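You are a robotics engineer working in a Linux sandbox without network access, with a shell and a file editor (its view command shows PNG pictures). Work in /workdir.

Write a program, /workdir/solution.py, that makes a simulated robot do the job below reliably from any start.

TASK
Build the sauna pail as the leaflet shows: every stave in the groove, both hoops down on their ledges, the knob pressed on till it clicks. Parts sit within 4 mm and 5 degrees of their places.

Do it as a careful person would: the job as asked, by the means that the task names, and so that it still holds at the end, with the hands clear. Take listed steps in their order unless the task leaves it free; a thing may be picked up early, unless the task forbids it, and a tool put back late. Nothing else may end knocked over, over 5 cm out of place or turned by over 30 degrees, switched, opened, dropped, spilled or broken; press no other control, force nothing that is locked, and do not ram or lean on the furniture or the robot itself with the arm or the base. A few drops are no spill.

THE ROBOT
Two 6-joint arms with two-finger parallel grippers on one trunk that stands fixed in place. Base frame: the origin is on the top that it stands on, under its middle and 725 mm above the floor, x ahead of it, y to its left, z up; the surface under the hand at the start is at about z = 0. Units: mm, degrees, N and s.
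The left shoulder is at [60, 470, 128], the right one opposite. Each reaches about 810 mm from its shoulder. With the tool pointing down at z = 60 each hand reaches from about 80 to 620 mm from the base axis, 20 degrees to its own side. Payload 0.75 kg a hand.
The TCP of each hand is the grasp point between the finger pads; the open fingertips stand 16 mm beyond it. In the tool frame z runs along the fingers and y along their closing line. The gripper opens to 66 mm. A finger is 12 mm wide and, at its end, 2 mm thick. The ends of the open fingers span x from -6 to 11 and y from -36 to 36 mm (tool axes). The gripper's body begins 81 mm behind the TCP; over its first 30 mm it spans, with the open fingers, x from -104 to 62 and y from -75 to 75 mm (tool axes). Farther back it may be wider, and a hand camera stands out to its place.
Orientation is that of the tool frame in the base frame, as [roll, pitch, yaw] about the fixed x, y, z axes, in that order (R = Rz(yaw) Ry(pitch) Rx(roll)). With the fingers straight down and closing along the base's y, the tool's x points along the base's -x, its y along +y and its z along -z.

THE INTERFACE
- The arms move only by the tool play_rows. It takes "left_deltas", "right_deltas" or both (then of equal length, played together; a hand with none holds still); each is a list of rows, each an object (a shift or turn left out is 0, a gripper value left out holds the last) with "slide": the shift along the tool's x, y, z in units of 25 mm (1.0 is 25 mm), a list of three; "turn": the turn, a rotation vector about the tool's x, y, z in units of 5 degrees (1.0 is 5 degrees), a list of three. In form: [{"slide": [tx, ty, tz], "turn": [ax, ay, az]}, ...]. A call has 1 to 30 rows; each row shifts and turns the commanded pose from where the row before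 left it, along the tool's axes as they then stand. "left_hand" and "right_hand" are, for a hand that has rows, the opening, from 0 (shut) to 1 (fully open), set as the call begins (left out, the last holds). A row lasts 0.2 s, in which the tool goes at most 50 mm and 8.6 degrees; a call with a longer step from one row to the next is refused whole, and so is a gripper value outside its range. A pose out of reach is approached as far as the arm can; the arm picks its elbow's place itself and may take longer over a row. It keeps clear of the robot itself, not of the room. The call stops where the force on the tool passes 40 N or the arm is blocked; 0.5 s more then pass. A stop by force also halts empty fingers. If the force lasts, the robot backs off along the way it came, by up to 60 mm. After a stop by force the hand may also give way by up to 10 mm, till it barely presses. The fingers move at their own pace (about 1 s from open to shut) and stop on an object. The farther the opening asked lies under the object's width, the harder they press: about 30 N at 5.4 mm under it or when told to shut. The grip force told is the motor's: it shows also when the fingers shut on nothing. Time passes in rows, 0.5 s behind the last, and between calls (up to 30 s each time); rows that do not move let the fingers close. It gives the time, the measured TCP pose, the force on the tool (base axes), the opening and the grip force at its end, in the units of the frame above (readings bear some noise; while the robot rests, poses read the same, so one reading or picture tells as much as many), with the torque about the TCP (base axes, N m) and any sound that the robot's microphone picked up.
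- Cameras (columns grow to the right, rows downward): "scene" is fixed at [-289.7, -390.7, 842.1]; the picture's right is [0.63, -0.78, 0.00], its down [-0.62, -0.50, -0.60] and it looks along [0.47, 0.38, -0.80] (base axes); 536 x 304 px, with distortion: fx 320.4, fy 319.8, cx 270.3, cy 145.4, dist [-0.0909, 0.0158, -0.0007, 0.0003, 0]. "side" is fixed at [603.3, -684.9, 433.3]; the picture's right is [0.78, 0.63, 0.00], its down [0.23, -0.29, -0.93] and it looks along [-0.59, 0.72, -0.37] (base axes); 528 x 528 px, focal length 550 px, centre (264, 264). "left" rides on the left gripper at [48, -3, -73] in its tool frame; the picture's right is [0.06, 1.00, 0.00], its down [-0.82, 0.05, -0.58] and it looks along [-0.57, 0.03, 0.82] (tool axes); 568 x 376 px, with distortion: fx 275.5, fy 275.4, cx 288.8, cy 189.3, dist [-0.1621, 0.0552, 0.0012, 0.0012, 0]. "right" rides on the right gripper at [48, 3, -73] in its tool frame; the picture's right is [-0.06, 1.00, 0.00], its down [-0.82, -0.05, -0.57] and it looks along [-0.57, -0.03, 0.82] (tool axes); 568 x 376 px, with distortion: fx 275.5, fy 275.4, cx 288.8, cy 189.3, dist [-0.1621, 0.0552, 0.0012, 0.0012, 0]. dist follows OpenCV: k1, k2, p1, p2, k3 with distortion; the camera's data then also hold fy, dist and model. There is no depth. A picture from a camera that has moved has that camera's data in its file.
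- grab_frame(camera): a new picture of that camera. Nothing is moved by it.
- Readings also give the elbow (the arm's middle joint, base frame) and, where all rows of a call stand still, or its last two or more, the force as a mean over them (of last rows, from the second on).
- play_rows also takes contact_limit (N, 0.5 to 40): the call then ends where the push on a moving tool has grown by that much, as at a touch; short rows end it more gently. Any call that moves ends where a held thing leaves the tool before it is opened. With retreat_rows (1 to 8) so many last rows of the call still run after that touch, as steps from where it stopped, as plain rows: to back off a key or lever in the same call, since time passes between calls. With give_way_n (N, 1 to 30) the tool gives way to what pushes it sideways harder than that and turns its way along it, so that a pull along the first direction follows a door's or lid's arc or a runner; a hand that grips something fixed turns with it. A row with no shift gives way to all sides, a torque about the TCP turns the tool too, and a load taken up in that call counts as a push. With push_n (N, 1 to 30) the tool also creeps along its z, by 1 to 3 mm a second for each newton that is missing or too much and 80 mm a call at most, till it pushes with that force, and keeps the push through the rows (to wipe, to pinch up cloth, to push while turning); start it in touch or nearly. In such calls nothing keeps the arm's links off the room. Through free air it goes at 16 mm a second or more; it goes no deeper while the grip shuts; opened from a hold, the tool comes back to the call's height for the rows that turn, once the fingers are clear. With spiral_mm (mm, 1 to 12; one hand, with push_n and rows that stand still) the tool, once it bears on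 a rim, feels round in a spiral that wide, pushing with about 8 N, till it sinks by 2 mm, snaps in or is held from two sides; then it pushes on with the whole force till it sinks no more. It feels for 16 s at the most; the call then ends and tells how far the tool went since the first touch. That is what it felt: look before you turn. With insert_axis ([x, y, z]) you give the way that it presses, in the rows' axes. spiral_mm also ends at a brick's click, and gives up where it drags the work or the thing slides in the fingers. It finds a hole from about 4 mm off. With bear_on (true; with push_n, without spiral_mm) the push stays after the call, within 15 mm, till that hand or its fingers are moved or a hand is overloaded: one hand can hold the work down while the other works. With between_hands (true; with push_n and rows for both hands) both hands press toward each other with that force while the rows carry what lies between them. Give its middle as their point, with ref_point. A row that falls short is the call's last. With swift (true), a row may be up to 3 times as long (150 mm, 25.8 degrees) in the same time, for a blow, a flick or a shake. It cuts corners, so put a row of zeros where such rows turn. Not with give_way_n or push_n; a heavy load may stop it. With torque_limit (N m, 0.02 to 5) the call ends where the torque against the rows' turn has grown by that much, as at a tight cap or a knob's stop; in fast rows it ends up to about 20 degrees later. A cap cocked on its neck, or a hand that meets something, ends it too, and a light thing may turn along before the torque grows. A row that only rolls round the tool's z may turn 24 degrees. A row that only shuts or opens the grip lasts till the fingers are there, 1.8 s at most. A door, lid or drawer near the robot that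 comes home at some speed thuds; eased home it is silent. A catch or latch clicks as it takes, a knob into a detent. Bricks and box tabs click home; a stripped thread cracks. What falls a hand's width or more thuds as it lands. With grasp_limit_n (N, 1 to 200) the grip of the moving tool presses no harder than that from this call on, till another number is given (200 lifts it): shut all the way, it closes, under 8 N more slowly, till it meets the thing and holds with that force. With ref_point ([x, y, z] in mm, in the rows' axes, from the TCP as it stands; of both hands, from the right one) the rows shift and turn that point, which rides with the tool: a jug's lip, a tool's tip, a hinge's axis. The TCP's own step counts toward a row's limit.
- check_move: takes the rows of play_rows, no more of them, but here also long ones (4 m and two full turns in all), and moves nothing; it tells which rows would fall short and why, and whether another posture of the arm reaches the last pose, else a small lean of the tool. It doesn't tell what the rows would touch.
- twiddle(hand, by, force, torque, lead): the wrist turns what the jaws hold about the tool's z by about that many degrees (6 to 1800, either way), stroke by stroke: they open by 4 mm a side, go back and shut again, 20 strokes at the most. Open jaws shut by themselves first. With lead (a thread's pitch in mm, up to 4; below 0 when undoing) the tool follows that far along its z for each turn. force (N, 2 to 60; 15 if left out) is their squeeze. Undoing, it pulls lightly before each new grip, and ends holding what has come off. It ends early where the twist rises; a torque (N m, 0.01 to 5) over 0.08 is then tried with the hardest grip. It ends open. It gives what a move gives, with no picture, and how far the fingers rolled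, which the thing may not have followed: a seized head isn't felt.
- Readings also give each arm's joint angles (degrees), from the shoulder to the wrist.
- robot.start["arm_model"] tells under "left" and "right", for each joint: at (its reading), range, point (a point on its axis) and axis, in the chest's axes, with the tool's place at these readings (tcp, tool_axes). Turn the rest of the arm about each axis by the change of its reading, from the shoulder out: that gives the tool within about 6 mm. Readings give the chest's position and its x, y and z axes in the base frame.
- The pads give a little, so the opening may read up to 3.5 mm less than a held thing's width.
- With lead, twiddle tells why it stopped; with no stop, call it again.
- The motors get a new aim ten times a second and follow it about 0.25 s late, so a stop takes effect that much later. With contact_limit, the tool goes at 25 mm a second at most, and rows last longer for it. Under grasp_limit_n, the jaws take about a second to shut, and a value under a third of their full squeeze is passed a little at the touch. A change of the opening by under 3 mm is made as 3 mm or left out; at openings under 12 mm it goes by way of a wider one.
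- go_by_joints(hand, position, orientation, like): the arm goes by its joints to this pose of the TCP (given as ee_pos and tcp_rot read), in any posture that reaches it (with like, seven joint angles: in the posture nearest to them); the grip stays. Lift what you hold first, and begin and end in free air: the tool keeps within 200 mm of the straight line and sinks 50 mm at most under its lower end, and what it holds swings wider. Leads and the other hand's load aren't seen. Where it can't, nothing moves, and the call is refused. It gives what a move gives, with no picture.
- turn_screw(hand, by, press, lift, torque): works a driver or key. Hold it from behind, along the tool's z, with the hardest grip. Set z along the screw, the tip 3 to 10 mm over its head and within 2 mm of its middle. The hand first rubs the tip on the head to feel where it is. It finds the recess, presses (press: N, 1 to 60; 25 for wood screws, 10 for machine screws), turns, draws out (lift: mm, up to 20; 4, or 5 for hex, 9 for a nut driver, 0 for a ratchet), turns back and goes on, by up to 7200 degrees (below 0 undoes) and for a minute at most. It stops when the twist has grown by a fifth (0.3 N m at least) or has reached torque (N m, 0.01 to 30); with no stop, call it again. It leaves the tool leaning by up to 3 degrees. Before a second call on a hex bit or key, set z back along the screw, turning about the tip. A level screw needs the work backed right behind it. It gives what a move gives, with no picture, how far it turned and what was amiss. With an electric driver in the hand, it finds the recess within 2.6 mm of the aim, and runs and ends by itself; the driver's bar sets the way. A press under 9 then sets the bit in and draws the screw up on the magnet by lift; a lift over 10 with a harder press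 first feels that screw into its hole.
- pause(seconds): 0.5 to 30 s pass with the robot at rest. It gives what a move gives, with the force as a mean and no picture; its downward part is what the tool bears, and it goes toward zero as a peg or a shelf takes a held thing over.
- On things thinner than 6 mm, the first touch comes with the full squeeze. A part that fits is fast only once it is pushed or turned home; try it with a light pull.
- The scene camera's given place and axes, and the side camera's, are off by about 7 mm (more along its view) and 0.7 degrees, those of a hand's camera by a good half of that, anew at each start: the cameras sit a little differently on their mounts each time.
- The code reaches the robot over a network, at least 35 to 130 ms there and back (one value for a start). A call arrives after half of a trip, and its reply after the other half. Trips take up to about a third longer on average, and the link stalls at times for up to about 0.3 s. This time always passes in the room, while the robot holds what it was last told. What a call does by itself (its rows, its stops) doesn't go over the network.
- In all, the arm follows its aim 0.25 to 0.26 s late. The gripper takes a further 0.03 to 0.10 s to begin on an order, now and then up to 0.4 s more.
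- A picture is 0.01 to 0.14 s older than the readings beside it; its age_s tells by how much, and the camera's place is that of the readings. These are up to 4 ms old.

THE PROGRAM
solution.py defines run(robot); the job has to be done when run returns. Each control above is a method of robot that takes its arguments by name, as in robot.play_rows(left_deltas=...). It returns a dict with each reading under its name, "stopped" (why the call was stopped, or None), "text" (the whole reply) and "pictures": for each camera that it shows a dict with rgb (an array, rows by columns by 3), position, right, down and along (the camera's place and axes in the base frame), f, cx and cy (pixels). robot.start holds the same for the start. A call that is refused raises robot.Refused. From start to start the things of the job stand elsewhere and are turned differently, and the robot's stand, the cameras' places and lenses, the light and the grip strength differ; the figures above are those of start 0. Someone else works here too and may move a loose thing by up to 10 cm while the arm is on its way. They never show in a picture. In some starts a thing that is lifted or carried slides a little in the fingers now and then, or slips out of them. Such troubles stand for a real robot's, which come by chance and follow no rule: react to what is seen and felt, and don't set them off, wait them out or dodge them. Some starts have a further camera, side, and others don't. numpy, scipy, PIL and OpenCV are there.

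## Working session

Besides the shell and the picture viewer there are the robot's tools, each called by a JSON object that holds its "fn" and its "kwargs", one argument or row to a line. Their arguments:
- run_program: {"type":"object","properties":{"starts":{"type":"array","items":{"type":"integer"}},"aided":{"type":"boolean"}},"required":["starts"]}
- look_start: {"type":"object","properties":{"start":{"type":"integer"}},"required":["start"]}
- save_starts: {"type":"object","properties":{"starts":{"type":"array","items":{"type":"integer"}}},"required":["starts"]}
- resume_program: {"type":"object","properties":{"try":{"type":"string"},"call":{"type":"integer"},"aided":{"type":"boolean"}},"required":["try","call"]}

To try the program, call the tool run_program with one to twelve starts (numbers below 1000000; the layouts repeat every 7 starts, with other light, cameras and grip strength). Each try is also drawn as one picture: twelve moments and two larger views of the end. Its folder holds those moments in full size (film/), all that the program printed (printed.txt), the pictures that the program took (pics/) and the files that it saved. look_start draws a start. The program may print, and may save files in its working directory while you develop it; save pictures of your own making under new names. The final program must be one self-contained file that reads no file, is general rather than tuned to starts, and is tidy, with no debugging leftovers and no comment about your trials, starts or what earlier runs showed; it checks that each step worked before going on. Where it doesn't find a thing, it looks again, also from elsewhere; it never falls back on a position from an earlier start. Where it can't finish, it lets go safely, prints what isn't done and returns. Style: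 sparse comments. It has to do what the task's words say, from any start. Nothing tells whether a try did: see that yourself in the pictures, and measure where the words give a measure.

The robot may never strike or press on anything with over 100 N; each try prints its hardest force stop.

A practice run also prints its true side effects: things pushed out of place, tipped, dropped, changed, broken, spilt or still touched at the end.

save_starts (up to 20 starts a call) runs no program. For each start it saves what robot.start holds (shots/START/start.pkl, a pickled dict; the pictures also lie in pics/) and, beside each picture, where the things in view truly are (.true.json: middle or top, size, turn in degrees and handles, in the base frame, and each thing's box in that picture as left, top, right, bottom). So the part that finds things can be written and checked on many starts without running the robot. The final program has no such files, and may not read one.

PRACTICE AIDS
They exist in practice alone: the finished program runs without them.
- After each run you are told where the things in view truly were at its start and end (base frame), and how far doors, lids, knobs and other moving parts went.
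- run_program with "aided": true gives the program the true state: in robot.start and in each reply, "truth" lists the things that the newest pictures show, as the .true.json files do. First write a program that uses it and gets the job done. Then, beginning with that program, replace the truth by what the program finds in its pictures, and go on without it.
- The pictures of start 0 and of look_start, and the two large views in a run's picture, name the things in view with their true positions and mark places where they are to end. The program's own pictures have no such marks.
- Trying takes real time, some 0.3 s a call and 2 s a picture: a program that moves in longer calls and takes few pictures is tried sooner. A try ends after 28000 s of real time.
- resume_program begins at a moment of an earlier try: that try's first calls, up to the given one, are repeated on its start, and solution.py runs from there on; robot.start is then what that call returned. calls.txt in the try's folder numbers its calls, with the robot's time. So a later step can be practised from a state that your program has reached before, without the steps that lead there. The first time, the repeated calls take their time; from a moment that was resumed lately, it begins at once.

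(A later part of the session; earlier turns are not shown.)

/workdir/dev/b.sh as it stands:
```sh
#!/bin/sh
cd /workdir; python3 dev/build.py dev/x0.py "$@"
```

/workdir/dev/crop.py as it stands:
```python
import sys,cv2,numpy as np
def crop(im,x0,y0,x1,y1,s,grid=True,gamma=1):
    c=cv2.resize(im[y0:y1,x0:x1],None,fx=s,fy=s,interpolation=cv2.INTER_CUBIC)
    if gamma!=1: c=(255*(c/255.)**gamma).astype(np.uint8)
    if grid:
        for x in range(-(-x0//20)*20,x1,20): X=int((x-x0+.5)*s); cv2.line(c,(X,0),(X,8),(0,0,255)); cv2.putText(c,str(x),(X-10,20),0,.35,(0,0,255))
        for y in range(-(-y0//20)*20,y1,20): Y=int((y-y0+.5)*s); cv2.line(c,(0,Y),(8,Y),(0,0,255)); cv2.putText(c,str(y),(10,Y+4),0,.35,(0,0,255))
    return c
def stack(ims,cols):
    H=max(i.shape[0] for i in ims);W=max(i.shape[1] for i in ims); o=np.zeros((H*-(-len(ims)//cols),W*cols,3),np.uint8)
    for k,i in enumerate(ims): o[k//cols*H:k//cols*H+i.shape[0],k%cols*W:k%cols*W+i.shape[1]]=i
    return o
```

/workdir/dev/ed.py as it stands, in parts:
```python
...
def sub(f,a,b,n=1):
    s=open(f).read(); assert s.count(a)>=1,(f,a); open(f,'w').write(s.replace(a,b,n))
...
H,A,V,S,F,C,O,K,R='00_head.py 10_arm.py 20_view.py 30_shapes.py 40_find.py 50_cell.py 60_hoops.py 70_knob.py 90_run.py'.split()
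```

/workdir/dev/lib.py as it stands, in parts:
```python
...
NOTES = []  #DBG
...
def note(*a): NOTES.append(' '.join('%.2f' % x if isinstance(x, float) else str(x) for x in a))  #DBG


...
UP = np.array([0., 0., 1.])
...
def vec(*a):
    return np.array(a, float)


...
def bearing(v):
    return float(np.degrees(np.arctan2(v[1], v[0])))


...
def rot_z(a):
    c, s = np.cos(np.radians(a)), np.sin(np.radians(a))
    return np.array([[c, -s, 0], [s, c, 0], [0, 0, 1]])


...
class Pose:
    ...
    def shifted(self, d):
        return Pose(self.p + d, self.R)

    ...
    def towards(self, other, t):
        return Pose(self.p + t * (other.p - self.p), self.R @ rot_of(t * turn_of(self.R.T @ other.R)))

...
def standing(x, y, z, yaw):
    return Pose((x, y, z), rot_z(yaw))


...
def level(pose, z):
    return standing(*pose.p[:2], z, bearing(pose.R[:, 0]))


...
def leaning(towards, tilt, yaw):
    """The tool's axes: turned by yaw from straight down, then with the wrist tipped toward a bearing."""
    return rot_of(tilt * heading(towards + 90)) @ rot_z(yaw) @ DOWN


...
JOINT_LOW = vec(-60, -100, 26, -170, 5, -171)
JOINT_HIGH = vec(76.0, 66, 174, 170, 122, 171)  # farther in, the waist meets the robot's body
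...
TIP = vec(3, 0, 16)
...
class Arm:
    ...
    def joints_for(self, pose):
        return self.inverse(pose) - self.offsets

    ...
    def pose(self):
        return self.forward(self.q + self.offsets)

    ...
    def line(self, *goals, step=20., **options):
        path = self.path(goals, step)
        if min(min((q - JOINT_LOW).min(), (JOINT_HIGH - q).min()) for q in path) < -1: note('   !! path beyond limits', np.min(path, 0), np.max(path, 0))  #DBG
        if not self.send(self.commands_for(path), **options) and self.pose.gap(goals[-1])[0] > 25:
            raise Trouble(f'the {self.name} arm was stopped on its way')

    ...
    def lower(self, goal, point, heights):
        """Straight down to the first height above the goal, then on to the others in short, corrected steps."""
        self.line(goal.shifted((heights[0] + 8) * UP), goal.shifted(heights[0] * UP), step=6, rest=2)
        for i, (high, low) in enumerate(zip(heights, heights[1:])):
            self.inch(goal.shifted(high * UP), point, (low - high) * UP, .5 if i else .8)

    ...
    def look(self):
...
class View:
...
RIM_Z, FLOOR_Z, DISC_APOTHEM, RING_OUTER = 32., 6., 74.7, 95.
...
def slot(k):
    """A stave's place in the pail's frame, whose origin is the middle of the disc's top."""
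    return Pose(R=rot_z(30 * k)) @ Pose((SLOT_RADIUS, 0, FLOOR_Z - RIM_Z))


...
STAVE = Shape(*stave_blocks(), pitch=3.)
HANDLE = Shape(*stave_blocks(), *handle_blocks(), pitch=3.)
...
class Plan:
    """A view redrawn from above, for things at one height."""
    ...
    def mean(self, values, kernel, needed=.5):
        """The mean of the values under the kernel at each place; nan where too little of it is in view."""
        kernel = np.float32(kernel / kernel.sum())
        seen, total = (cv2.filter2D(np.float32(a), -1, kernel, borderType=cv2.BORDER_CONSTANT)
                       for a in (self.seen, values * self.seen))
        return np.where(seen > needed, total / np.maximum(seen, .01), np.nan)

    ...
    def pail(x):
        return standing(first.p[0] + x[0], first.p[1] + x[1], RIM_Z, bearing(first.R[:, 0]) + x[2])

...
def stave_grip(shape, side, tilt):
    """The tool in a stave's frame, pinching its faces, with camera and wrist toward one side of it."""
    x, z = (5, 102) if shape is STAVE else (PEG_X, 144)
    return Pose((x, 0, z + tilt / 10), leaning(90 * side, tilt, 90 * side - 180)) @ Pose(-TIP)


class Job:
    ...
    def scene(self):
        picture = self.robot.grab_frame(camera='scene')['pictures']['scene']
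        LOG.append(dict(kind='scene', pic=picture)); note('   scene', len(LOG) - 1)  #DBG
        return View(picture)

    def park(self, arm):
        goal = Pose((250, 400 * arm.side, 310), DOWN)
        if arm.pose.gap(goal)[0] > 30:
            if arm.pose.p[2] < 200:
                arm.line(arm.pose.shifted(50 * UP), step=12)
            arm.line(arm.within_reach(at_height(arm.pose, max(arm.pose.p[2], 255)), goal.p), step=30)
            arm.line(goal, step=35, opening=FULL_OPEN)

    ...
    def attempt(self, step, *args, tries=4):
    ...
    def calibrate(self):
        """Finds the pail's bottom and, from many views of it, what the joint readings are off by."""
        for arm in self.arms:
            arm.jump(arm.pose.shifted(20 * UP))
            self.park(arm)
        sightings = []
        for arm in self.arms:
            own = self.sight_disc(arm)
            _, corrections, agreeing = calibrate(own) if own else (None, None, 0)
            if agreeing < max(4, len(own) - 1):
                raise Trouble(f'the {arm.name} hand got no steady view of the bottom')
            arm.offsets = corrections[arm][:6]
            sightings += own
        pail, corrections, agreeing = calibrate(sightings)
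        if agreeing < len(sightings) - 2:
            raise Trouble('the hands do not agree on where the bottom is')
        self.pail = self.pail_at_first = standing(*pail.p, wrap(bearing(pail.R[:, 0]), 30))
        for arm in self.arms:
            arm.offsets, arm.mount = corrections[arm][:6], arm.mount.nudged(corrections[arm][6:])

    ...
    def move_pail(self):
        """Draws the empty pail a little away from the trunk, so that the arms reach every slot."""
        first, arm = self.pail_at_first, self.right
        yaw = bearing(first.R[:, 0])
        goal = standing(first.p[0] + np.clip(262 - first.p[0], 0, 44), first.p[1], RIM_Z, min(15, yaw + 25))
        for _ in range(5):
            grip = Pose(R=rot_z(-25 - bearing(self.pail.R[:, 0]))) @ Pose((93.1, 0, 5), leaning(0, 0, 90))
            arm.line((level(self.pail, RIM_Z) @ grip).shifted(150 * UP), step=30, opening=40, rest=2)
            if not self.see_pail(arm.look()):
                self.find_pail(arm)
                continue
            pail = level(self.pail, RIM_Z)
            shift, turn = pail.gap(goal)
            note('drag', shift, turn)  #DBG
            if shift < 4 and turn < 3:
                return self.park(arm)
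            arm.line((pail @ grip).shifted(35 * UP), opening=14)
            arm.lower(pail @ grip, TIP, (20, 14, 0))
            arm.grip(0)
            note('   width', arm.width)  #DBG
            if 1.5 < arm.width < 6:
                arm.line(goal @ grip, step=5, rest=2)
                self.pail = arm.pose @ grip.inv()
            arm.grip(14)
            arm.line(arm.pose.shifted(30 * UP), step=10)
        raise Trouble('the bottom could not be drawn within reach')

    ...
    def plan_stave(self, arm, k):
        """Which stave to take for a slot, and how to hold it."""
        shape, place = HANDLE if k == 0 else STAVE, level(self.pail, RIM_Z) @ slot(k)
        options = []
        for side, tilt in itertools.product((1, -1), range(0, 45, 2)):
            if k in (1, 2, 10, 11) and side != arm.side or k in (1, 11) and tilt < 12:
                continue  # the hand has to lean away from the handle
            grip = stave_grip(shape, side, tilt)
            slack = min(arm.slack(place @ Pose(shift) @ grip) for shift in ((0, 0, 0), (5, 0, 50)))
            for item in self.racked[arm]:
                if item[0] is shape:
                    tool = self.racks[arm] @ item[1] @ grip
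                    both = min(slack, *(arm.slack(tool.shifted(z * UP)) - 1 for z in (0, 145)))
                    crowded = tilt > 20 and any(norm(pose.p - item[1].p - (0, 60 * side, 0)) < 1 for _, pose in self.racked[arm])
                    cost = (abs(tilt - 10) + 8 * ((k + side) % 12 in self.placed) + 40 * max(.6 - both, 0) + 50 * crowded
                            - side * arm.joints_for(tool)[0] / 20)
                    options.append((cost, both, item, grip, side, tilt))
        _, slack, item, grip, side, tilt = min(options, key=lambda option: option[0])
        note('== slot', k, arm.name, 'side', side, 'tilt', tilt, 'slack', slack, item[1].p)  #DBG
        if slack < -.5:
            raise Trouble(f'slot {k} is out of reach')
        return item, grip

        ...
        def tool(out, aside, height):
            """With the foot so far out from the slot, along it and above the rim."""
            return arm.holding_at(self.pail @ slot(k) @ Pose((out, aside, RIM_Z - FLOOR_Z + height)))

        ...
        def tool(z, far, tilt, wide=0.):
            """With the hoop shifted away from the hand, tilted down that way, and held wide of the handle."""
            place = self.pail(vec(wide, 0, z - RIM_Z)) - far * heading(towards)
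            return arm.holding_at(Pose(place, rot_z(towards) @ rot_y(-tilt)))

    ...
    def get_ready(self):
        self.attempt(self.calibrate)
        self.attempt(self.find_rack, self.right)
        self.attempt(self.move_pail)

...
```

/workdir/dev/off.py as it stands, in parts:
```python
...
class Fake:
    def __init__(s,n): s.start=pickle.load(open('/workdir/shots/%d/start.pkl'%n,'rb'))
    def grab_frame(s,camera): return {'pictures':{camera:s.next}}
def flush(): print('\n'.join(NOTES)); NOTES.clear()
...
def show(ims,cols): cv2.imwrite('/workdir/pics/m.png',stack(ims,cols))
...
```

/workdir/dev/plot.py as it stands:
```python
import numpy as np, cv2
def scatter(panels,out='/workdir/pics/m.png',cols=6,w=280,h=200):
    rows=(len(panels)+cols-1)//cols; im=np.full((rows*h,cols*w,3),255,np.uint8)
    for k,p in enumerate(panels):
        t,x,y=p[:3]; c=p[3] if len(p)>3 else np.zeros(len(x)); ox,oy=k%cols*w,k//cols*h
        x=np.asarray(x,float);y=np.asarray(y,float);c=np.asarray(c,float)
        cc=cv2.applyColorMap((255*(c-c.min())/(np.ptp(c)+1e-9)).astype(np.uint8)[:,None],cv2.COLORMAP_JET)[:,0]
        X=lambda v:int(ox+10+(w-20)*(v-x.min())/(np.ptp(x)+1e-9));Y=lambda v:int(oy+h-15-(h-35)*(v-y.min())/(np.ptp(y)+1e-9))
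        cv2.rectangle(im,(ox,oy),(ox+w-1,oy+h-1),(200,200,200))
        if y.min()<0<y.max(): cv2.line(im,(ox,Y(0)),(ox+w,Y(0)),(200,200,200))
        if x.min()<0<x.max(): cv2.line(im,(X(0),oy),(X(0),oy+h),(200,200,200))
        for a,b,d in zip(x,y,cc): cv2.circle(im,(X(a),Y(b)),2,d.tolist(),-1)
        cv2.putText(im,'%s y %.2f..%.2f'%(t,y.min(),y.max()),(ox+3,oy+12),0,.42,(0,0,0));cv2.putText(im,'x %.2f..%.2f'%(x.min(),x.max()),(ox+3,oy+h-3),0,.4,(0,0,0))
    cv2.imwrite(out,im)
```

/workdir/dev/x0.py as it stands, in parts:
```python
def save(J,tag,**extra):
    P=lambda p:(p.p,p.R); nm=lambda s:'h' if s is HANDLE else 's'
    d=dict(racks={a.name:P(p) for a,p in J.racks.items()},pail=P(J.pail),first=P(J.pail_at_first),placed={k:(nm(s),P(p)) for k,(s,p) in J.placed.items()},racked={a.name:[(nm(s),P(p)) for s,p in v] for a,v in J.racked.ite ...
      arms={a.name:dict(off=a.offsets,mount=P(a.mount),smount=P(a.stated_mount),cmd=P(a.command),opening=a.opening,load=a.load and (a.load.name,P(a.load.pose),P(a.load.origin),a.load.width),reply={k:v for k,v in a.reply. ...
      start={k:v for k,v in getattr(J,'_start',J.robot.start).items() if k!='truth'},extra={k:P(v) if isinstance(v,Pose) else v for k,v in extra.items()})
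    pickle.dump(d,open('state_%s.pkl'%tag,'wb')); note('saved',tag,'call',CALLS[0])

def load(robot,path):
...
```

View /workdir/pics/m.png

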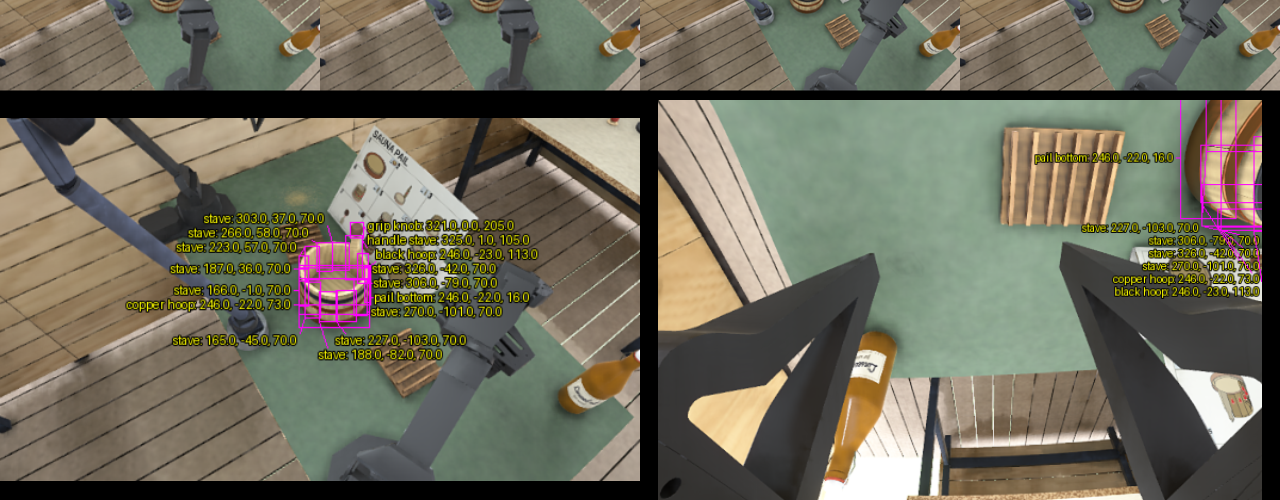

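```bash
cd /workdir; python3 -c "
from PIL import Image
im=Image.open('start0/pics/000_scene.png'); print(im.size)
im.resize((im.size[0]*2,im.size[1]*2)).save('pics/m.png')"
```

```text
(536, 304)
```

View /workdir/pics/m.png

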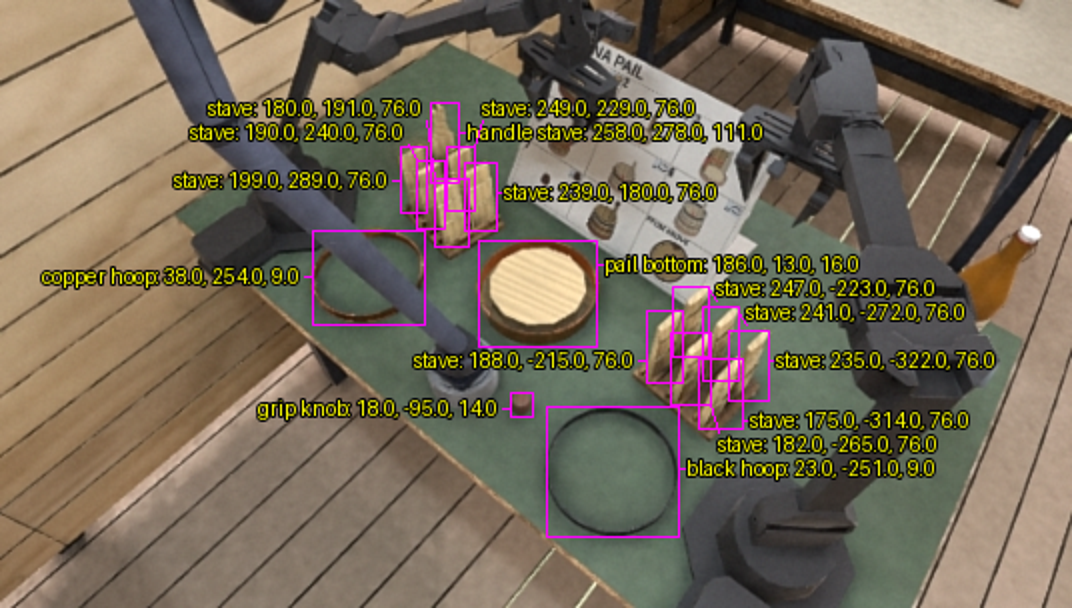

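```bash
cd /workdir/dev; cat > h2.py <<'E'
from off import *
J=load(None,'/workdir/runs/031_start6/state_4.pkl'); arm=J.left
print(J.pail.p,bearing(J.pail.R[:,0]),arm.offsets,[i[1].p for i in J.racked[arm]],J.racks[arm].p)
def lim(arm,p):
    q=arm.joints_for(p); s=np.minimum(q-JOINT_LOW,JOINT_HIGH-q); return 'j%d %.1f'%(s.argmin(),s.min())
place=level(J.pail,RIM_Z)@slot(5)
for side in (1,-1):
  for tilt in range(16,45,4):
    g=stave_grip(STAVE,side,tilt); it=J.racked[arm][0]; tool=J.racks[arm]@it[1]@g
    print(side,tilt,[lim(arm,place@Pose(s)@g) for s in ((0,0,0),(5,0,50))],[lim(arm,tool.shifted(z*UP)) for z in (0,145)])
J=load(None,'/workdir/runs/031_start2/state_step1.pkl'); arm=J.left
print(J.pail.p,bearing(J.pail.R[:,0]),arm.offsets)
place=level(J.pail,RIM_Z)@slot(0)
for side in (1,-1):
  for tilt in range(0,30,4):
    g=stave_grip(HANDLE,side,tilt); rack=standing(285,162,12,-97); tool=rack@J.racked[arm][0][1]@g
    print(side,tilt,[lim(arm,place@Pose(s)@g) for s in ((0,0,0),(5,0,50))],[lim(arm,tool.shifted(z*UP)) for z in (0,145)])
E
python3 h2.py
```

```text
[205.81 -28.76  31.58] 17.030616281110163 [-0.46 -0.12 -0.22  0.4   2.33  0.62] [array([-55., -30.,   0.])] [226.05 181.73  12.  ]
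1 16 ['j0 -8.6', 'j0 -9.1'] ['j0 24.8', 'j4 16.8']
1 20 ['j0 -9.1', 'j0 -9.6'] ['j0 26.6', 'j4 14.4']
1 24 ['j0 -9.5', 'j2 -14.6'] ['j0 28.4', 'j4 12.0']
1 28 ['j0 -9.9', 'j2 -14.6'] ['j5 27.9', 'j4 9.7']
1 32 ['j2 -14.6', 'j4 -16.0'] ['j5 26.4', 'j4 7.4']
1 36 ['j2 -14.6', 'j4 -18.7'] ['j5 25.1', 'j4 5.2']
1 40 ['j4 -17.1', 'j4 -21.3'] ['j5 23.9', 'j4 3.0']
1 44 ['j4 -19.7', 'j4 -23.9'] ['j5 22.9', 'j4 0.9']
-1 16 ['j0 -3.8', 'j0 -4.4'] ['j0 5.3', 'j0 5.3']
-1 20 ['j0 -3.0', 'j0 -3.6'] ['j0 2.1', 'j0 2.1']
-1 24 ['j0 -2.1', 'j0 -2.8'] ['j0 -1.0', 'j0 -1.0']
-1 28 ['j0 -1.3', 'j0 -2.0'] ['j0 -4.2', 'j0 -4.2']
-1 32 ['j0 -0.4', 'j0 -1.1'] ['j0 -7.4', 'j0 -7.4']
-1 36 ['j0 0.4', 'j0 -0.2'] ['j0 -10.5', 'j0 -10.5']
-1 40 ['j0 1.3', 'j0 0.6'] ['j0 -13.5', 'j0 -13.5']
-1 44 ['j0 2.2', 'j0 1.5'] ['j0 -16.4', 'j0 -16.4']
[260.71 -57.17  29.96] 15.6381417289841 [-1.5  -0.05 -0.18  5.02 -1.77  1.15]
1 0 ['j2 -14.6', 'j2 -14.6'] ['j5 28.2', 'j4 11.9']
1 4 ['j2 -14.6', 'j2 -14.6'] ['j5 26.5', 'j4 7.9']
1 8 ['j2 2.4', 'j2 -14.6'] ['j5 25.0', 'j4 3.9']
1 12 ['j0 14.2', 'j2 -14.6'] ['j5 23.8', 'j4 -0.1']
1 16 ['j0 14.6', 'j2 8.0'] ['j5 22.8', 'j4 -4.1']
1 20 ['j0 15.0', 'j0 15.6'] ['j4 21.5', 'j4 -8.0']
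1 24 ['j0 15.4', 'j0 16.0'] ['j4 17.7', 'j4 -11.8']
1 28 ['j0 15.9', 'j0 16.4'] ['j4 14.0', 'j4 -15.6']
-1 0 ['j2 -14.6', 'j2 -14.6'] ['j0 29.7', 'j4 11.6']
-1 4 ['j2 -14.6', 'j2 -14.6'] ['j0 28.2', 'j4 15.4']
-1 8 ['j2 -14.6', 'j2 -14.6'] ['j0 26.7', 'j4 19.2']
-1 12 ['j2 -14.6', 'j2 -14.6'] ['j0 25.0', 'j4 22.9']
-1 16 ['j2 -14.6', 'j2 -14.6'] ['j0 23.3', 'j0 23.3']
-1 20 ['j2 -14.6', 'j2 -14.6'] ['j0 21.5', 'j0 21.5']
-1 24 ['j2 -14.6', 'j4 -15.5'] ['j0 19.6', 'j0 19.6']
-1 28 ['j4 -14.9', 'j4 -18.6'] ['j0 17.6', 'j0 17.6']
```

```bash
cd /workdir; grep "saved step1" runs/031_start0/notes.txt; cat > dev/x6.py <<'E'

def run(robot):
    J=load(robot,'/workdir/runs/031_start0/state_step1.pkl'); L,arm=J.arms
    pail=level(J.pail,RIM_Z); goal=standing(pail.p[0]+20,pail.p[1],RIM_Z,bearing(pail.R[:,0])-45)
    grip = Pose(R=rot_z(-15 - bearing(pail.R[:, 0]))) @ Pose((93.1, 0, 5), leaning(0, 0, 90))
    arm.line((pail @ grip).shifted(150 * UP), step=30, opening=40, rest=2)
    arm.look()
    arm.line((pail @ grip).shifted(35 * UP), opening=14)
    arm.lower(pail @ grip, TIP, (20, 14, 0))
    arm.grip(0); note(arm.width)
    arm.line(*[pail.towards(goal,t) @ grip for t in np.linspace(.1,1,10)], step=5, rest=2)
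    arm.grip(14)
    arm.line(arm.pose.shifted(130 * UP), step=10); arm.look()
    J.park(arm); J.scene()
E
dev/b.sh dev/x6.py
```

```text
saved step1 call 71
```

{"fn": "resume_program", "kwargs": {
  "try": "031_start0",
  "call": 71,
  "aided": true
}}

```text
start 0: the program ran to its end; ended at 154 s after 15 calls; force stops 0; side effects: none; picture: runs/032_start0/film.png
truly, at the start (base frame, mm): pail bottom middle [186.0, 13.0, 16.0], turned -77.0 degrees; handle stave middle [258.0, 278.0, 111.0], turned -101.0 degrees; stave middle [249.0, 229.0, 76.0], turned -101.0 degrees; stave middle [239.0, 180.0, 76.0], turned -101.0 degrees; stave middle [199.0, 289.0, 76.0], turned -101.0 degrees; stave middle [190.0, 240.0, 76.0], turned -101.0 degrees; stave middle [180.0, 191.0, 76.0], turned -101.0 degrees; stave middle [247.0, -223.0, 76.0], turned -97.0 degrees; stave middle [241.0, -272.0, 76.0], turned -97.0 degrees; stave middle [235.0, -322.0, 76.0], turned -97.0 degrees; stave middle [188.0, -215.0, 76.0], turned -97.0 degrees; stave middle [182.0, -265.0, 76.0], turned -97.0 degrees; stave middle [175.0, -314.0, 76.0], turned -97.0 degrees; copper hoop middle [38.0, 254.0, 9.0], turned -89.0 degrees; black hoop middle [23.0, -251.0, 9.0], turned -84.0 degrees; grip knob middle [18.0, -95.0, 14.0], turned -94.0 degrees
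truly, at the end (base frame, mm): pail bottom middle [240.0, 7.0, 16.0], turned -112.0 degrees; handle stave middle [258.0, 278.0, 111.0], turned -101.0 degrees; stave middle [249.0, 229.0, 76.0], turned -101.0 degrees; stave middle [239.0, 180.0, 76.0], turned -101.0 degrees; stave middle [199.0, 289.0, 76.0], turned -101.0 degrees; stave middle [190.0, 240.0, 76.0], turned -101.0 degrees; stave middle [180.0, 191.0, 76.0], turned -101.0 degrees; stave middle [247.0, -223.0, 76.0], turned -97.0 degrees; stave middle [241.0, -272.0, 76.0], turned -97.0 degrees; stave middle [235.0, -322.0, 76.0], turned -97.0 degrees; stave middle [188.0, -215.0, 76.0], turned -97.0 degrees; stave middle [182.0, -265.0, 76.0], turned -97.0 degrees; stave middle [175.0, -314.0, 76.0], turned -97.0 degrees; copper hoop middle [38.0, 254.0, 9.0], turned -89.0 degrees; black hoop middle [23.0, -251.0, 9.0], turned -84.0 degrees; grip knob middle [18.0, -95.0, 14.0], turned -94.0 degrees
```

```bash
cd /workdir/dev; cat > h3.py <<'E'
from off import *
ims=[]
for n in range(7):
    F=Fake(n); v=View(F.start['pictures']['scene'])
    P=Plan(v,vec(230,0,0),330,0,1.5); im=P.rgb.clip(0,255).astype(np.uint8)[...,::-1].copy()
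    im=np.ascontiguousarray(im.transpose(1,0,2)[::-1,::-1])  # x up, y left
    for x in range(200,501,50):
        r=int((230+330-x)/1.5); cv2.line(im,(0,r),(im.shape[1],r),(255,255,0) if x%100==0 else (120,120,0),1); cv2.putText(im,str(x),(2,r-2),0,.35,(0,255,255))
    cv2.line(im,(220,0),(220,440),(120,120,0),1); cv2.putText(im,'L%d'%n,(400,20),0,.6,(0,0,255),2); ims.append(im[:330])
show(ims,4)
E
python3 h3.py
```

```text
(no output)
```

View /workdir/pics/m.png

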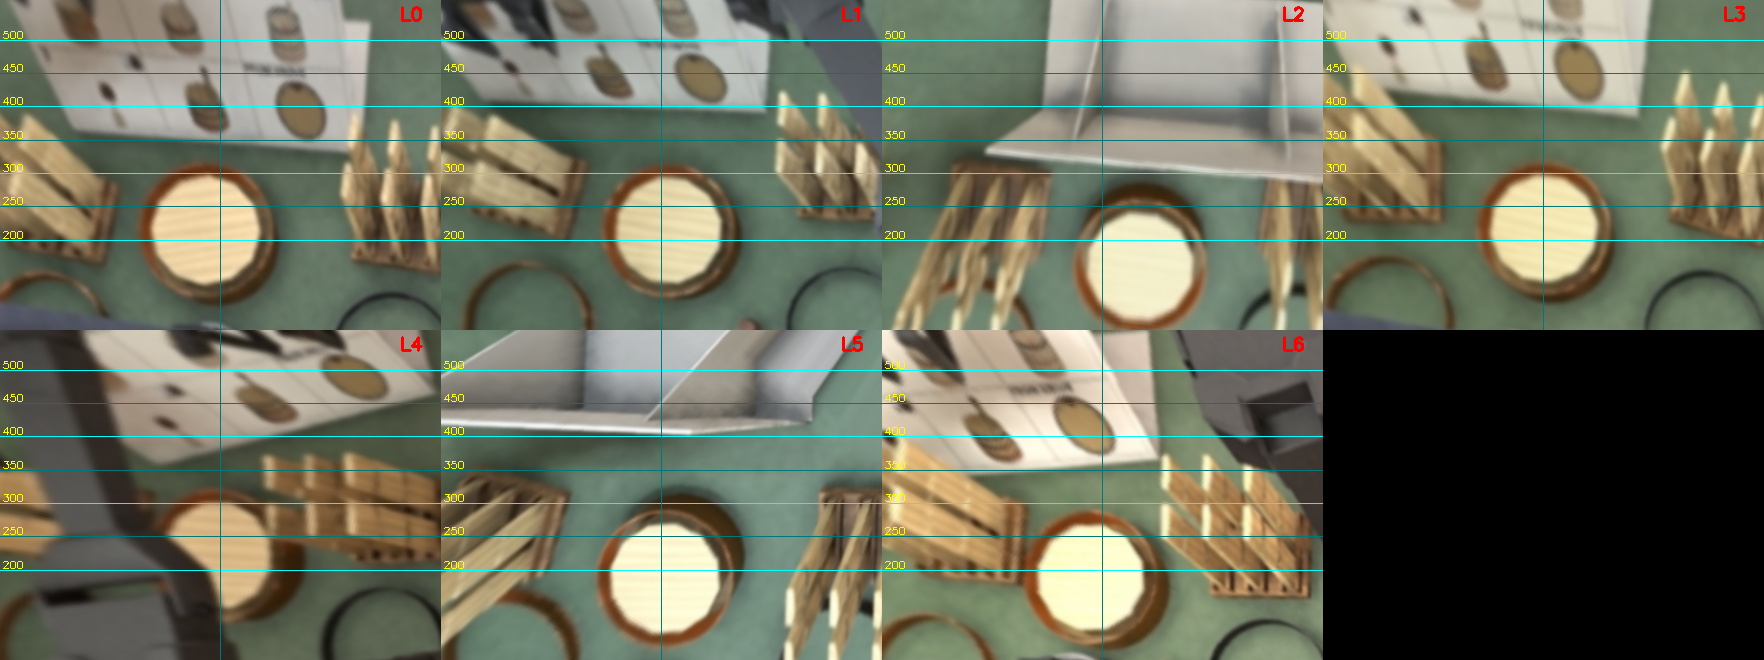

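```bash
cd /workdir/dev; cp -r src src_031; cat ed.py; python3 - <<'E'
from ed import *
sub(C,"""        first, arm = self.pail_at_first, self.right
        yaw = bearing(first.R[:, 0])
        goal = standing(first.p[0] + np.clip(262 - first.p[0], 0, 44), first.p[1], RIM_Z, min(15, yaw + 25))
""","""        arm, (left, right) = self.right, (self.racks[arm].p[1] for arm in self.arms)
        free = max((left - right) / 2 - 220, 0)
        goal = standing(min(238, self.pail_at_first.p[0] + 68), (left + right) / 2 - np.clip((left + right) / 2, -free, free), RIM_Z, 15)
""")
sub(C,"""                    cost = (abs(tilt - 10) + 8 * ((k + side) % 12 in self.placed) + 40 * max(.6 - both, 0) + 50 * crowded
                            - side * arm.joints_for(tool)[0] / 20)""","""                    cost = (abs(tilt - 10) + 8 * ((k + side) % 12 in self.placed) + 40 * max(.6 - both, 0) + 50 * crowded
                            + side * (tool.p[0] - self.racks[arm].p[0]) / 30)""")
sub(R,"""        self.attempt(self.find_rack, self.right)
""","""        for arm in self.arms:
            self.attempt(self.find_rack, arm)
            self.park(arm)
""")
E
./b.sh; cat > g5.py <<'E'
from off import *
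import json,glob
for n in range(7):
  T=json.load(open(glob.glob('/workdir/shots/%d/pics/*scene.true.json'%n)[0])); T=T['things'] if isinstance(T,dict) else T
  p=[t for t in T if t['name']=='pail bottom'][0]; c=p.get('centre',p.get('middle'))
  for X,off in ((238,0),(238,-1.5),(238,1.5),(246,0)):
    J=Job(Fake(n))
    for arm in J.arms:
        S=[t for t in T if 'stave' in t['name'] and t['centre'][1]*arm.side>0]
        if len(S)<6: print('  only',len(S))
        m=np.mean([t['centre'] for t in S],0); J.racks[arm]=standing(m[0],m[1],12,S[0]['yaw']); arm.offsets[0]=off
    l,r=(J.racks[a].p[1] for a in J.arms); free=max((l-r)/2-220,0)
    J.pail=standing(min(X,c[0]+68),(l+r)/2-np.clip((l+r)/2,-free,free),RIM_Z,15); out=[]
    for arm,ks in ((J.left,range(6)),(J.right,(6,7,11,10,8,9))):
        for k in ks:
            try: item,grip=J.plan_stave(arm,k); J.racked[arm].remove(item)
            except Trouble: pass
            w=NOTES[-1].split(); J.placed[k]=STAVE,slot(k); out.append('%d:%d/%.1f'%(k,int(w[5])*int(w[7]),float(w[9])))
    print(n,X,off,J.pail.p[:2].round(),' '.join(out))
E
python3 g5.py
```

```text
import os; os.chdir('/workdir/dev/src')
def sub(f,a,b,n=1):
    s=open(f).read(); assert s.count(a)>=1,(f,a); open(f,'w').write(s.replace(a,b,n))
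def between(f,a,b,new):
    s=open(f).read(); i=s.index(a); j=s.index(b,i) if b else len(s); open(f,'w').write(s[:i]+new+s[j:])
H,A,V,S,F,C,O,K,R='00_head.py 10_arm.py 20_view.py 30_shapes.py 40_find.py 50_cell.py 60_hoops.py 70_knob.py 90_run.py'.split()
0 238 0 [238.   0.] 0:10/6.6 1:12/14.1 2:10/9.3 3:10/3.2 4:4/0.7 5:-12/0.7 6:12/0.7 7:10/6.2 11:-12/14.9 10:-10/14.4 8:10/12.4 9:-10/9.3
0 238 -1.5 [238.   0.] 0:10/6.6 1:12/12.6 2:10/7.8 3:10/1.7 4:-10/4.8 5:-18/0.7 6:18/0.7 7:10/4.8 11:-12/13.4 10:-10/12.9 8:10/10.9 9:-10/7.8
0 238 1.5 [238.   0.] 0:10/6.6 1:12/15.6 2:10/10.8 3:10/4.7 4:6/1.3 5:-10/1.7 6:10/1.7 7:10/7.8 11:-12/16.4 10:-10/15.9 8:10/13.9 9:-10/10.8
0 246 0 [246.   0.] 0:10/6.6 1:12/14.4 2:10/10.3 3:10/4.2 4:6/0.8 5:-10/1.2 6:10/1.2 7:10/7.3 11:-12/14.9 10:-10/15.3 8:10/13.4 9:-10/10.3
1 238 0 [238. -27.] 0:10/3.0 1:12/11.7 2:10/8.0 3:10/2.1 4:-10/5.0 5:-16/0.7 6:10/1.1 7:10/7.7 11:-12/18.6 10:-10/16.2 8:10/14.1 9:-10/10.9
1 238 -1.5 [238. -27.] 0:10/3.0 1:12/11.0 2:10/6.5 3:10/0.6 4:-10/3.5 5:-22/0.7 6:14/0.7 7:10/6.2 11:-12/17.1 10:-10/14.7 8:10/12.6 9:-10/9.4
1 238 1.5 [238. -27.] 0:10/3.0 1:12/11.7 2:10/9.4 3:10/3.6 4:4/1.3 5:-10/0.8 6:10/2.6 7:10/9.2 11:-12/20.1 10:-10/17.7 8:10/15.6 9:-10/12.4
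1 246 0 [246. -27.] 0:10/3.0 1:12/11.7 2:10/8.9 3:10/3.1 4:4/0.8 5:-12/0.8 6:10/2.2 7:10/8.8 11:-12/19.5 10:-10/17.1 8:10/15.1 9:-10/11.9
2 238 0 [238. -58.] 0:12/1.4 1:12/10.8 2:10/6.5 3:10/1.1 4:-10/3.8 5:-20/0.6 6:10/2.3 7:10/9.4 11:-12/20.8 10:-10/18.4 8:10/16.3 9:-10/12.9
2 238 -1.5 [238. -58.] 0:12/1.4 1:12/9.4 2:10/5.0 3:6/1.4 4:-10/2.3 5:-28/0.9 6:10/0.8 7:10/7.9 11:-12/19.3 10:-10/16.9 8:10/14.8 9:-10/11.4
2 238 1.5 [238. -58.] 0:12/1.4 1:12/10.8 2:10/8.0 3:10/2.6 4:-10/5.3 5:-14/0.8 6:10/3.8 7:10/10.9 11:-12/22.3 10:-10/19.9 8:10/17.5 9:-10/14.4
2 246 0 [246. -58.] 0:14/-0.5 1:12/10.8 2:10/7.4 3:10/2.0 4:-10/4.7 5:-16/0.7 6:10/3.5 7:10/10.6 11:-12/21.7 10:-10/19.4 8:10/17.3 9:-10/14.0
3 238 0 [238. -28.] 0:10/4.8 1:12/12.5 2:10/7.9 3:10/2.1 4:-10/5.0 5:-16/0.7 6:10/1.1 7:10/7.7 11:-12/18.7 10:-10/16.2 8:10/14.2 9:-10/10.9
3 238 -1.5 [238. -28.] 0:10/4.8 1:12/11.0 2:10/6.4 3:10/0.6 4:-10/3.5 5:-22/0.7 6:14/0.7 7:10/6.2 11:-12/17.2 10:-10/14.7 8:10/12.7 9:-10/9.4
3 238 1.5 [238. -28.] 0:10/4.8 1:12/12.5 2:10/9.4 3:10/3.6 4:4/1.3 5:-10/0.8 6:10/2.6 7:10/9.2 11:-12/20.2 10:-10/17.7 8:10/15.7 9:-10/12.4
3 246 0 [246. -28.] 0:10/4.8 1:12/12.5 2:10/8.9 3:10/3.1 4:4/0.7 5:-12/0.8 6:10/2.2 7:10/8.8 11:-12/19.5 10:-10/17.1 8:10/15.1 9:-10/12.0
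4 238 0 [238. -70.] 0:14/-1.5 1:12/10.3 2:10/6.0 3:10/0.7 4:-10/3.4 5:-22/0.7 6:10/2.9 7:10/10.2 11:-12/21.8 10:-10/19.3 8:10/13.8 9:-10/13.7
4 238 -1.5 [238. -70.] 0:14/-1.5 1:12/8.8 2:10/4.5 3:6/1.0 4:-10/1.9 5:-30/1.0 6:10/1.4 7:10/8.7 11:-12/20.3 10:-10/17.8 8:10/13.8 9:-10/12.2
4 238 1.5 [238. -70.] 0:14/-1.5 1:12/10.8 2:10/7.5 3:10/2.2 4:-10/4.8 5:-16/0.9 6:10/4.4 7:10/11.7 11:-12/23.3 10:-10/20.8 8:10/13.8 9:-10/15.2
4 246 0 [246. -70.] 0:16/-1.4 1:12/10.8 2:10/6.9 3:10/1.6 4:-10/4.3 5:-18/0.8 6:10/4.1 7:10/11.4 11:-12/22.6 10:-10/20.3 8:10/13.8 9:-10/14.9
5 238 0 [238. -10.] 0:10/4.2 1:12/12.9 2:10/8.8 3:10/2.8 4:-10/5.8 5:-14/0.8 6:12/1.0 7:10/6.7 11:-12/17.5 10:-10/15.0 8:10/13.0 9:-10/9.9
5 238 -1.5 [238. -10.] 0:10/4.2 1:12/12.0 2:10/7.3 3:10/1.2 4:-10/4.3 5:-20/0.8 6:16/0.6 7:10/5.2 11:-12/16.0 10:-10/13.5 8:10/11.5 9:-10/8.4
5 238 1.5 [238. -10.] 0:10/4.2 1:12/12.9 2:10/10.3 3:10/4.2 4:6/1.0 5:-10/1.3 6:10/2.0 7:10/8.2 11:-12/19.0 10:-10/16.5 8:10/14.5 9:-10/11.4
5 246 0 [246. -10.] 0:10/4.2 1:12/12.9 2:10/9.8 3:10/3.8 4:4/1.3 5:-10/0.9 6:10/1.6 7:10/7.8 11:-12/18.3 10:-10/15.9 8:10/14.0 9:-10/10.9
6 238 0 [230. -34.] 0:10/6.9 1:12/11.2 2:10/6.6 3:10/0.9 4:-10/3.7 5:-22/0.9 6:12/0.8 7:10/6.9 11:-12/11.6 10:-10/15.7 8:10/13.6 9:-10/10.2
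6 238 -1.5 [230. -34.] 0:10/6.9 1:12/9.7 2:10/5.1 3:6/1.3 4:-10/2.2 5:-26/0.3 6:18/1.0 7:10/5.4 11:-12/10.1 10:-10/14.2 8:10/12.1 9:-10/8.8
6 238 1.5 [230. -34.] 0:10/6.9 1:12/12.7 2:10/8.1 3:10/2.4 4:-10/5.2 5:-16/1.0 6:10/1.8 7:10/8.4 11:-12/13.1 10:-10/17.2 8:10/15.1 9:-10/11.8
6 246 0 [230. -34.] 0:10/6.9 1:12/11.2 2:10/6.6 3:10/0.9 4:-10/3.7 5:-22/0.9 6:12/0.8 7:10/6.9 11:-12/11.6 10:-10/15.7 8:10/13.6 9:-10/10.2
```

```bash
cd /workdir/dev; python3 - <<'E'
from ed import *
sub(C,"- 220, 0)","- 205, 0)")
sub(C,"""            slack = min(arm.slack(place @ Pose(shift) @ grip) for shift in ((0, 0, 0), (5, 0, 50)))
""","""            high = place @ Pose((5, 0, 50)) @ grip
            slack = min(map(arm.slack, (place @ grip, high, high.shifted(.02 * (high.p - arm.shoulder)))))
""")
sub(C,"for z in (0, 145)","for z in (0, 120)")
E
./b.sh; sed -i 's/2-220/2-205/; s/((238,0),(238,-1.5),(238,1.5),(246,0))/((238,0),(238,-1.5))/' g5.py; python3 g5.py
```

```text
0 238 0 [238.   0.] 0:10/11.5 1:12/14.1 2:10/9.3 3:10/3.2 4:4/0.7 5:-12/0.6 6:12/0.6 7:10/6.2 11:-12/14.9 10:-10/14.4 8:10/12.4 9:-10/9.3
0 238 -1.5 [238.   0.] 0:10/11.5 1:12/12.6 2:10/7.8 3:10/1.7 4:-10/4.7 5:-18/0.6 6:18/0.6 7:10/4.7 11:-12/13.4 10:-10/12.9 8:10/10.9 9:-10/7.8
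1 238 0 [238. -12.] 0:10/8.4 1:12/13.4 2:10/8.7 3:10/2.7 4:-10/5.6 5:-14/0.7 6:12/1.1 7:10/6.8 11:-12/17.7 10:-10/15.2 8:10/13.2 9:-10/10.0
1 238 -1.5 [238. -12.] 0:10/8.4 1:12/11.9 2:10/7.2 3:10/1.2 4:-10/4.1 5:-20/0.7 6:16/0.6 7:10/5.3 11:-12/16.2 10:-10/13.7 8:10/11.7 9:-10/8.5
2 238 0 [238. -43.] 0:12/2.9 1:12/11.7 2:10/7.2 3:10/1.6 4:-10/4.3 5:-18/0.6 6:10/1.6 7:10/8.4 11:-12/19.7 10:-10/17.2 8:10/15.2 9:-10/11.8
2 238 -1.5 [238. -43.] 0:12/2.9 1:12/10.2 2:10/5.7 3:8/1.0 4:-10/2.8 5:-26/0.9 6:12/0.7 7:10/6.9 11:-12/18.2 10:-10/15.8 8:10/13.7 9:-10/10.3
3 238 0 [238. -12.] 0:10/10.2 1:12/13.4 2:10/8.7 3:10/2.7 4:-10/5.6 5:-14/0.7 6:10/0.6 7:10/6.8 11:-12/17.7 10:-10/15.2 8:10/13.2 9:-10/10.0
3 238 -1.5 [238. -12.] 0:10/10.2 1:12/11.9 2:10/7.2 3:10/1.2 4:-10/4.1 5:-20/0.7 6:16/0.6 7:10/5.3 11:-12/16.2 10:-10/13.7 8:10/11.7 9:-10/8.5
4 238 0 [238. -54.] 0:16/4.2 1:12/11.1 2:10/6.7 3:10/1.2 4:-10/3.8 5:-20/0.7 6:10/2.1 7:10/9.1 11:-12/20.6 10:-10/18.1 8:10/15.4 9:-10/12.7
4 238 -1.5 [238. -54.] 0:16/4.2 1:12/9.6 2:10/5.2 3:8/0.6 4:-10/2.3 5:-28/1.0 6:10/0.6 7:10/7.6 11:-12/19.1 10:-10/16.6 8:10/14.6 9:-10/11.2
5 238 0 [238.   0.] 0:10/9.5 1:12/14.1 2:10/9.3 3:10/3.1 4:4/0.6 5:-12/0.6 6:12/0.6 7:10/6.2 11:-12/16.9 10:-10/14.4 8:10/12.4 9:-10/9.3
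5 238 -1.5 [238.   0.] 0:10/9.5 1:12/12.6 2:10/7.8 3:10/1.6 4:-10/4.7 5:-18/0.6 6:18/0.6 7:10/4.7 11:-12/15.4 10:-10/12.9 8:10/10.9 9:-10/7.8
6 238 0 [230. -26.] 0:10/12.0 1:12/11.7 2:10/7.0 3:10/1.1 4:-10/4.0 5:-20/0.6 6:14/1.0 7:10/6.4 11:-12/11.6 10:-10/15.2 8:10/13.1 9:-10/9.8
6 238 -1.5 [230. -26.] 0:10/12.0 1:12/10.2 2:10/5.5 3:8/0.6 4:-10/2.5 5:-26/0.5 6:18/0.6 7:10/4.9 11:-12/10.1 10:-10/13.7 8:10/11.6 9:-10/8.3
```

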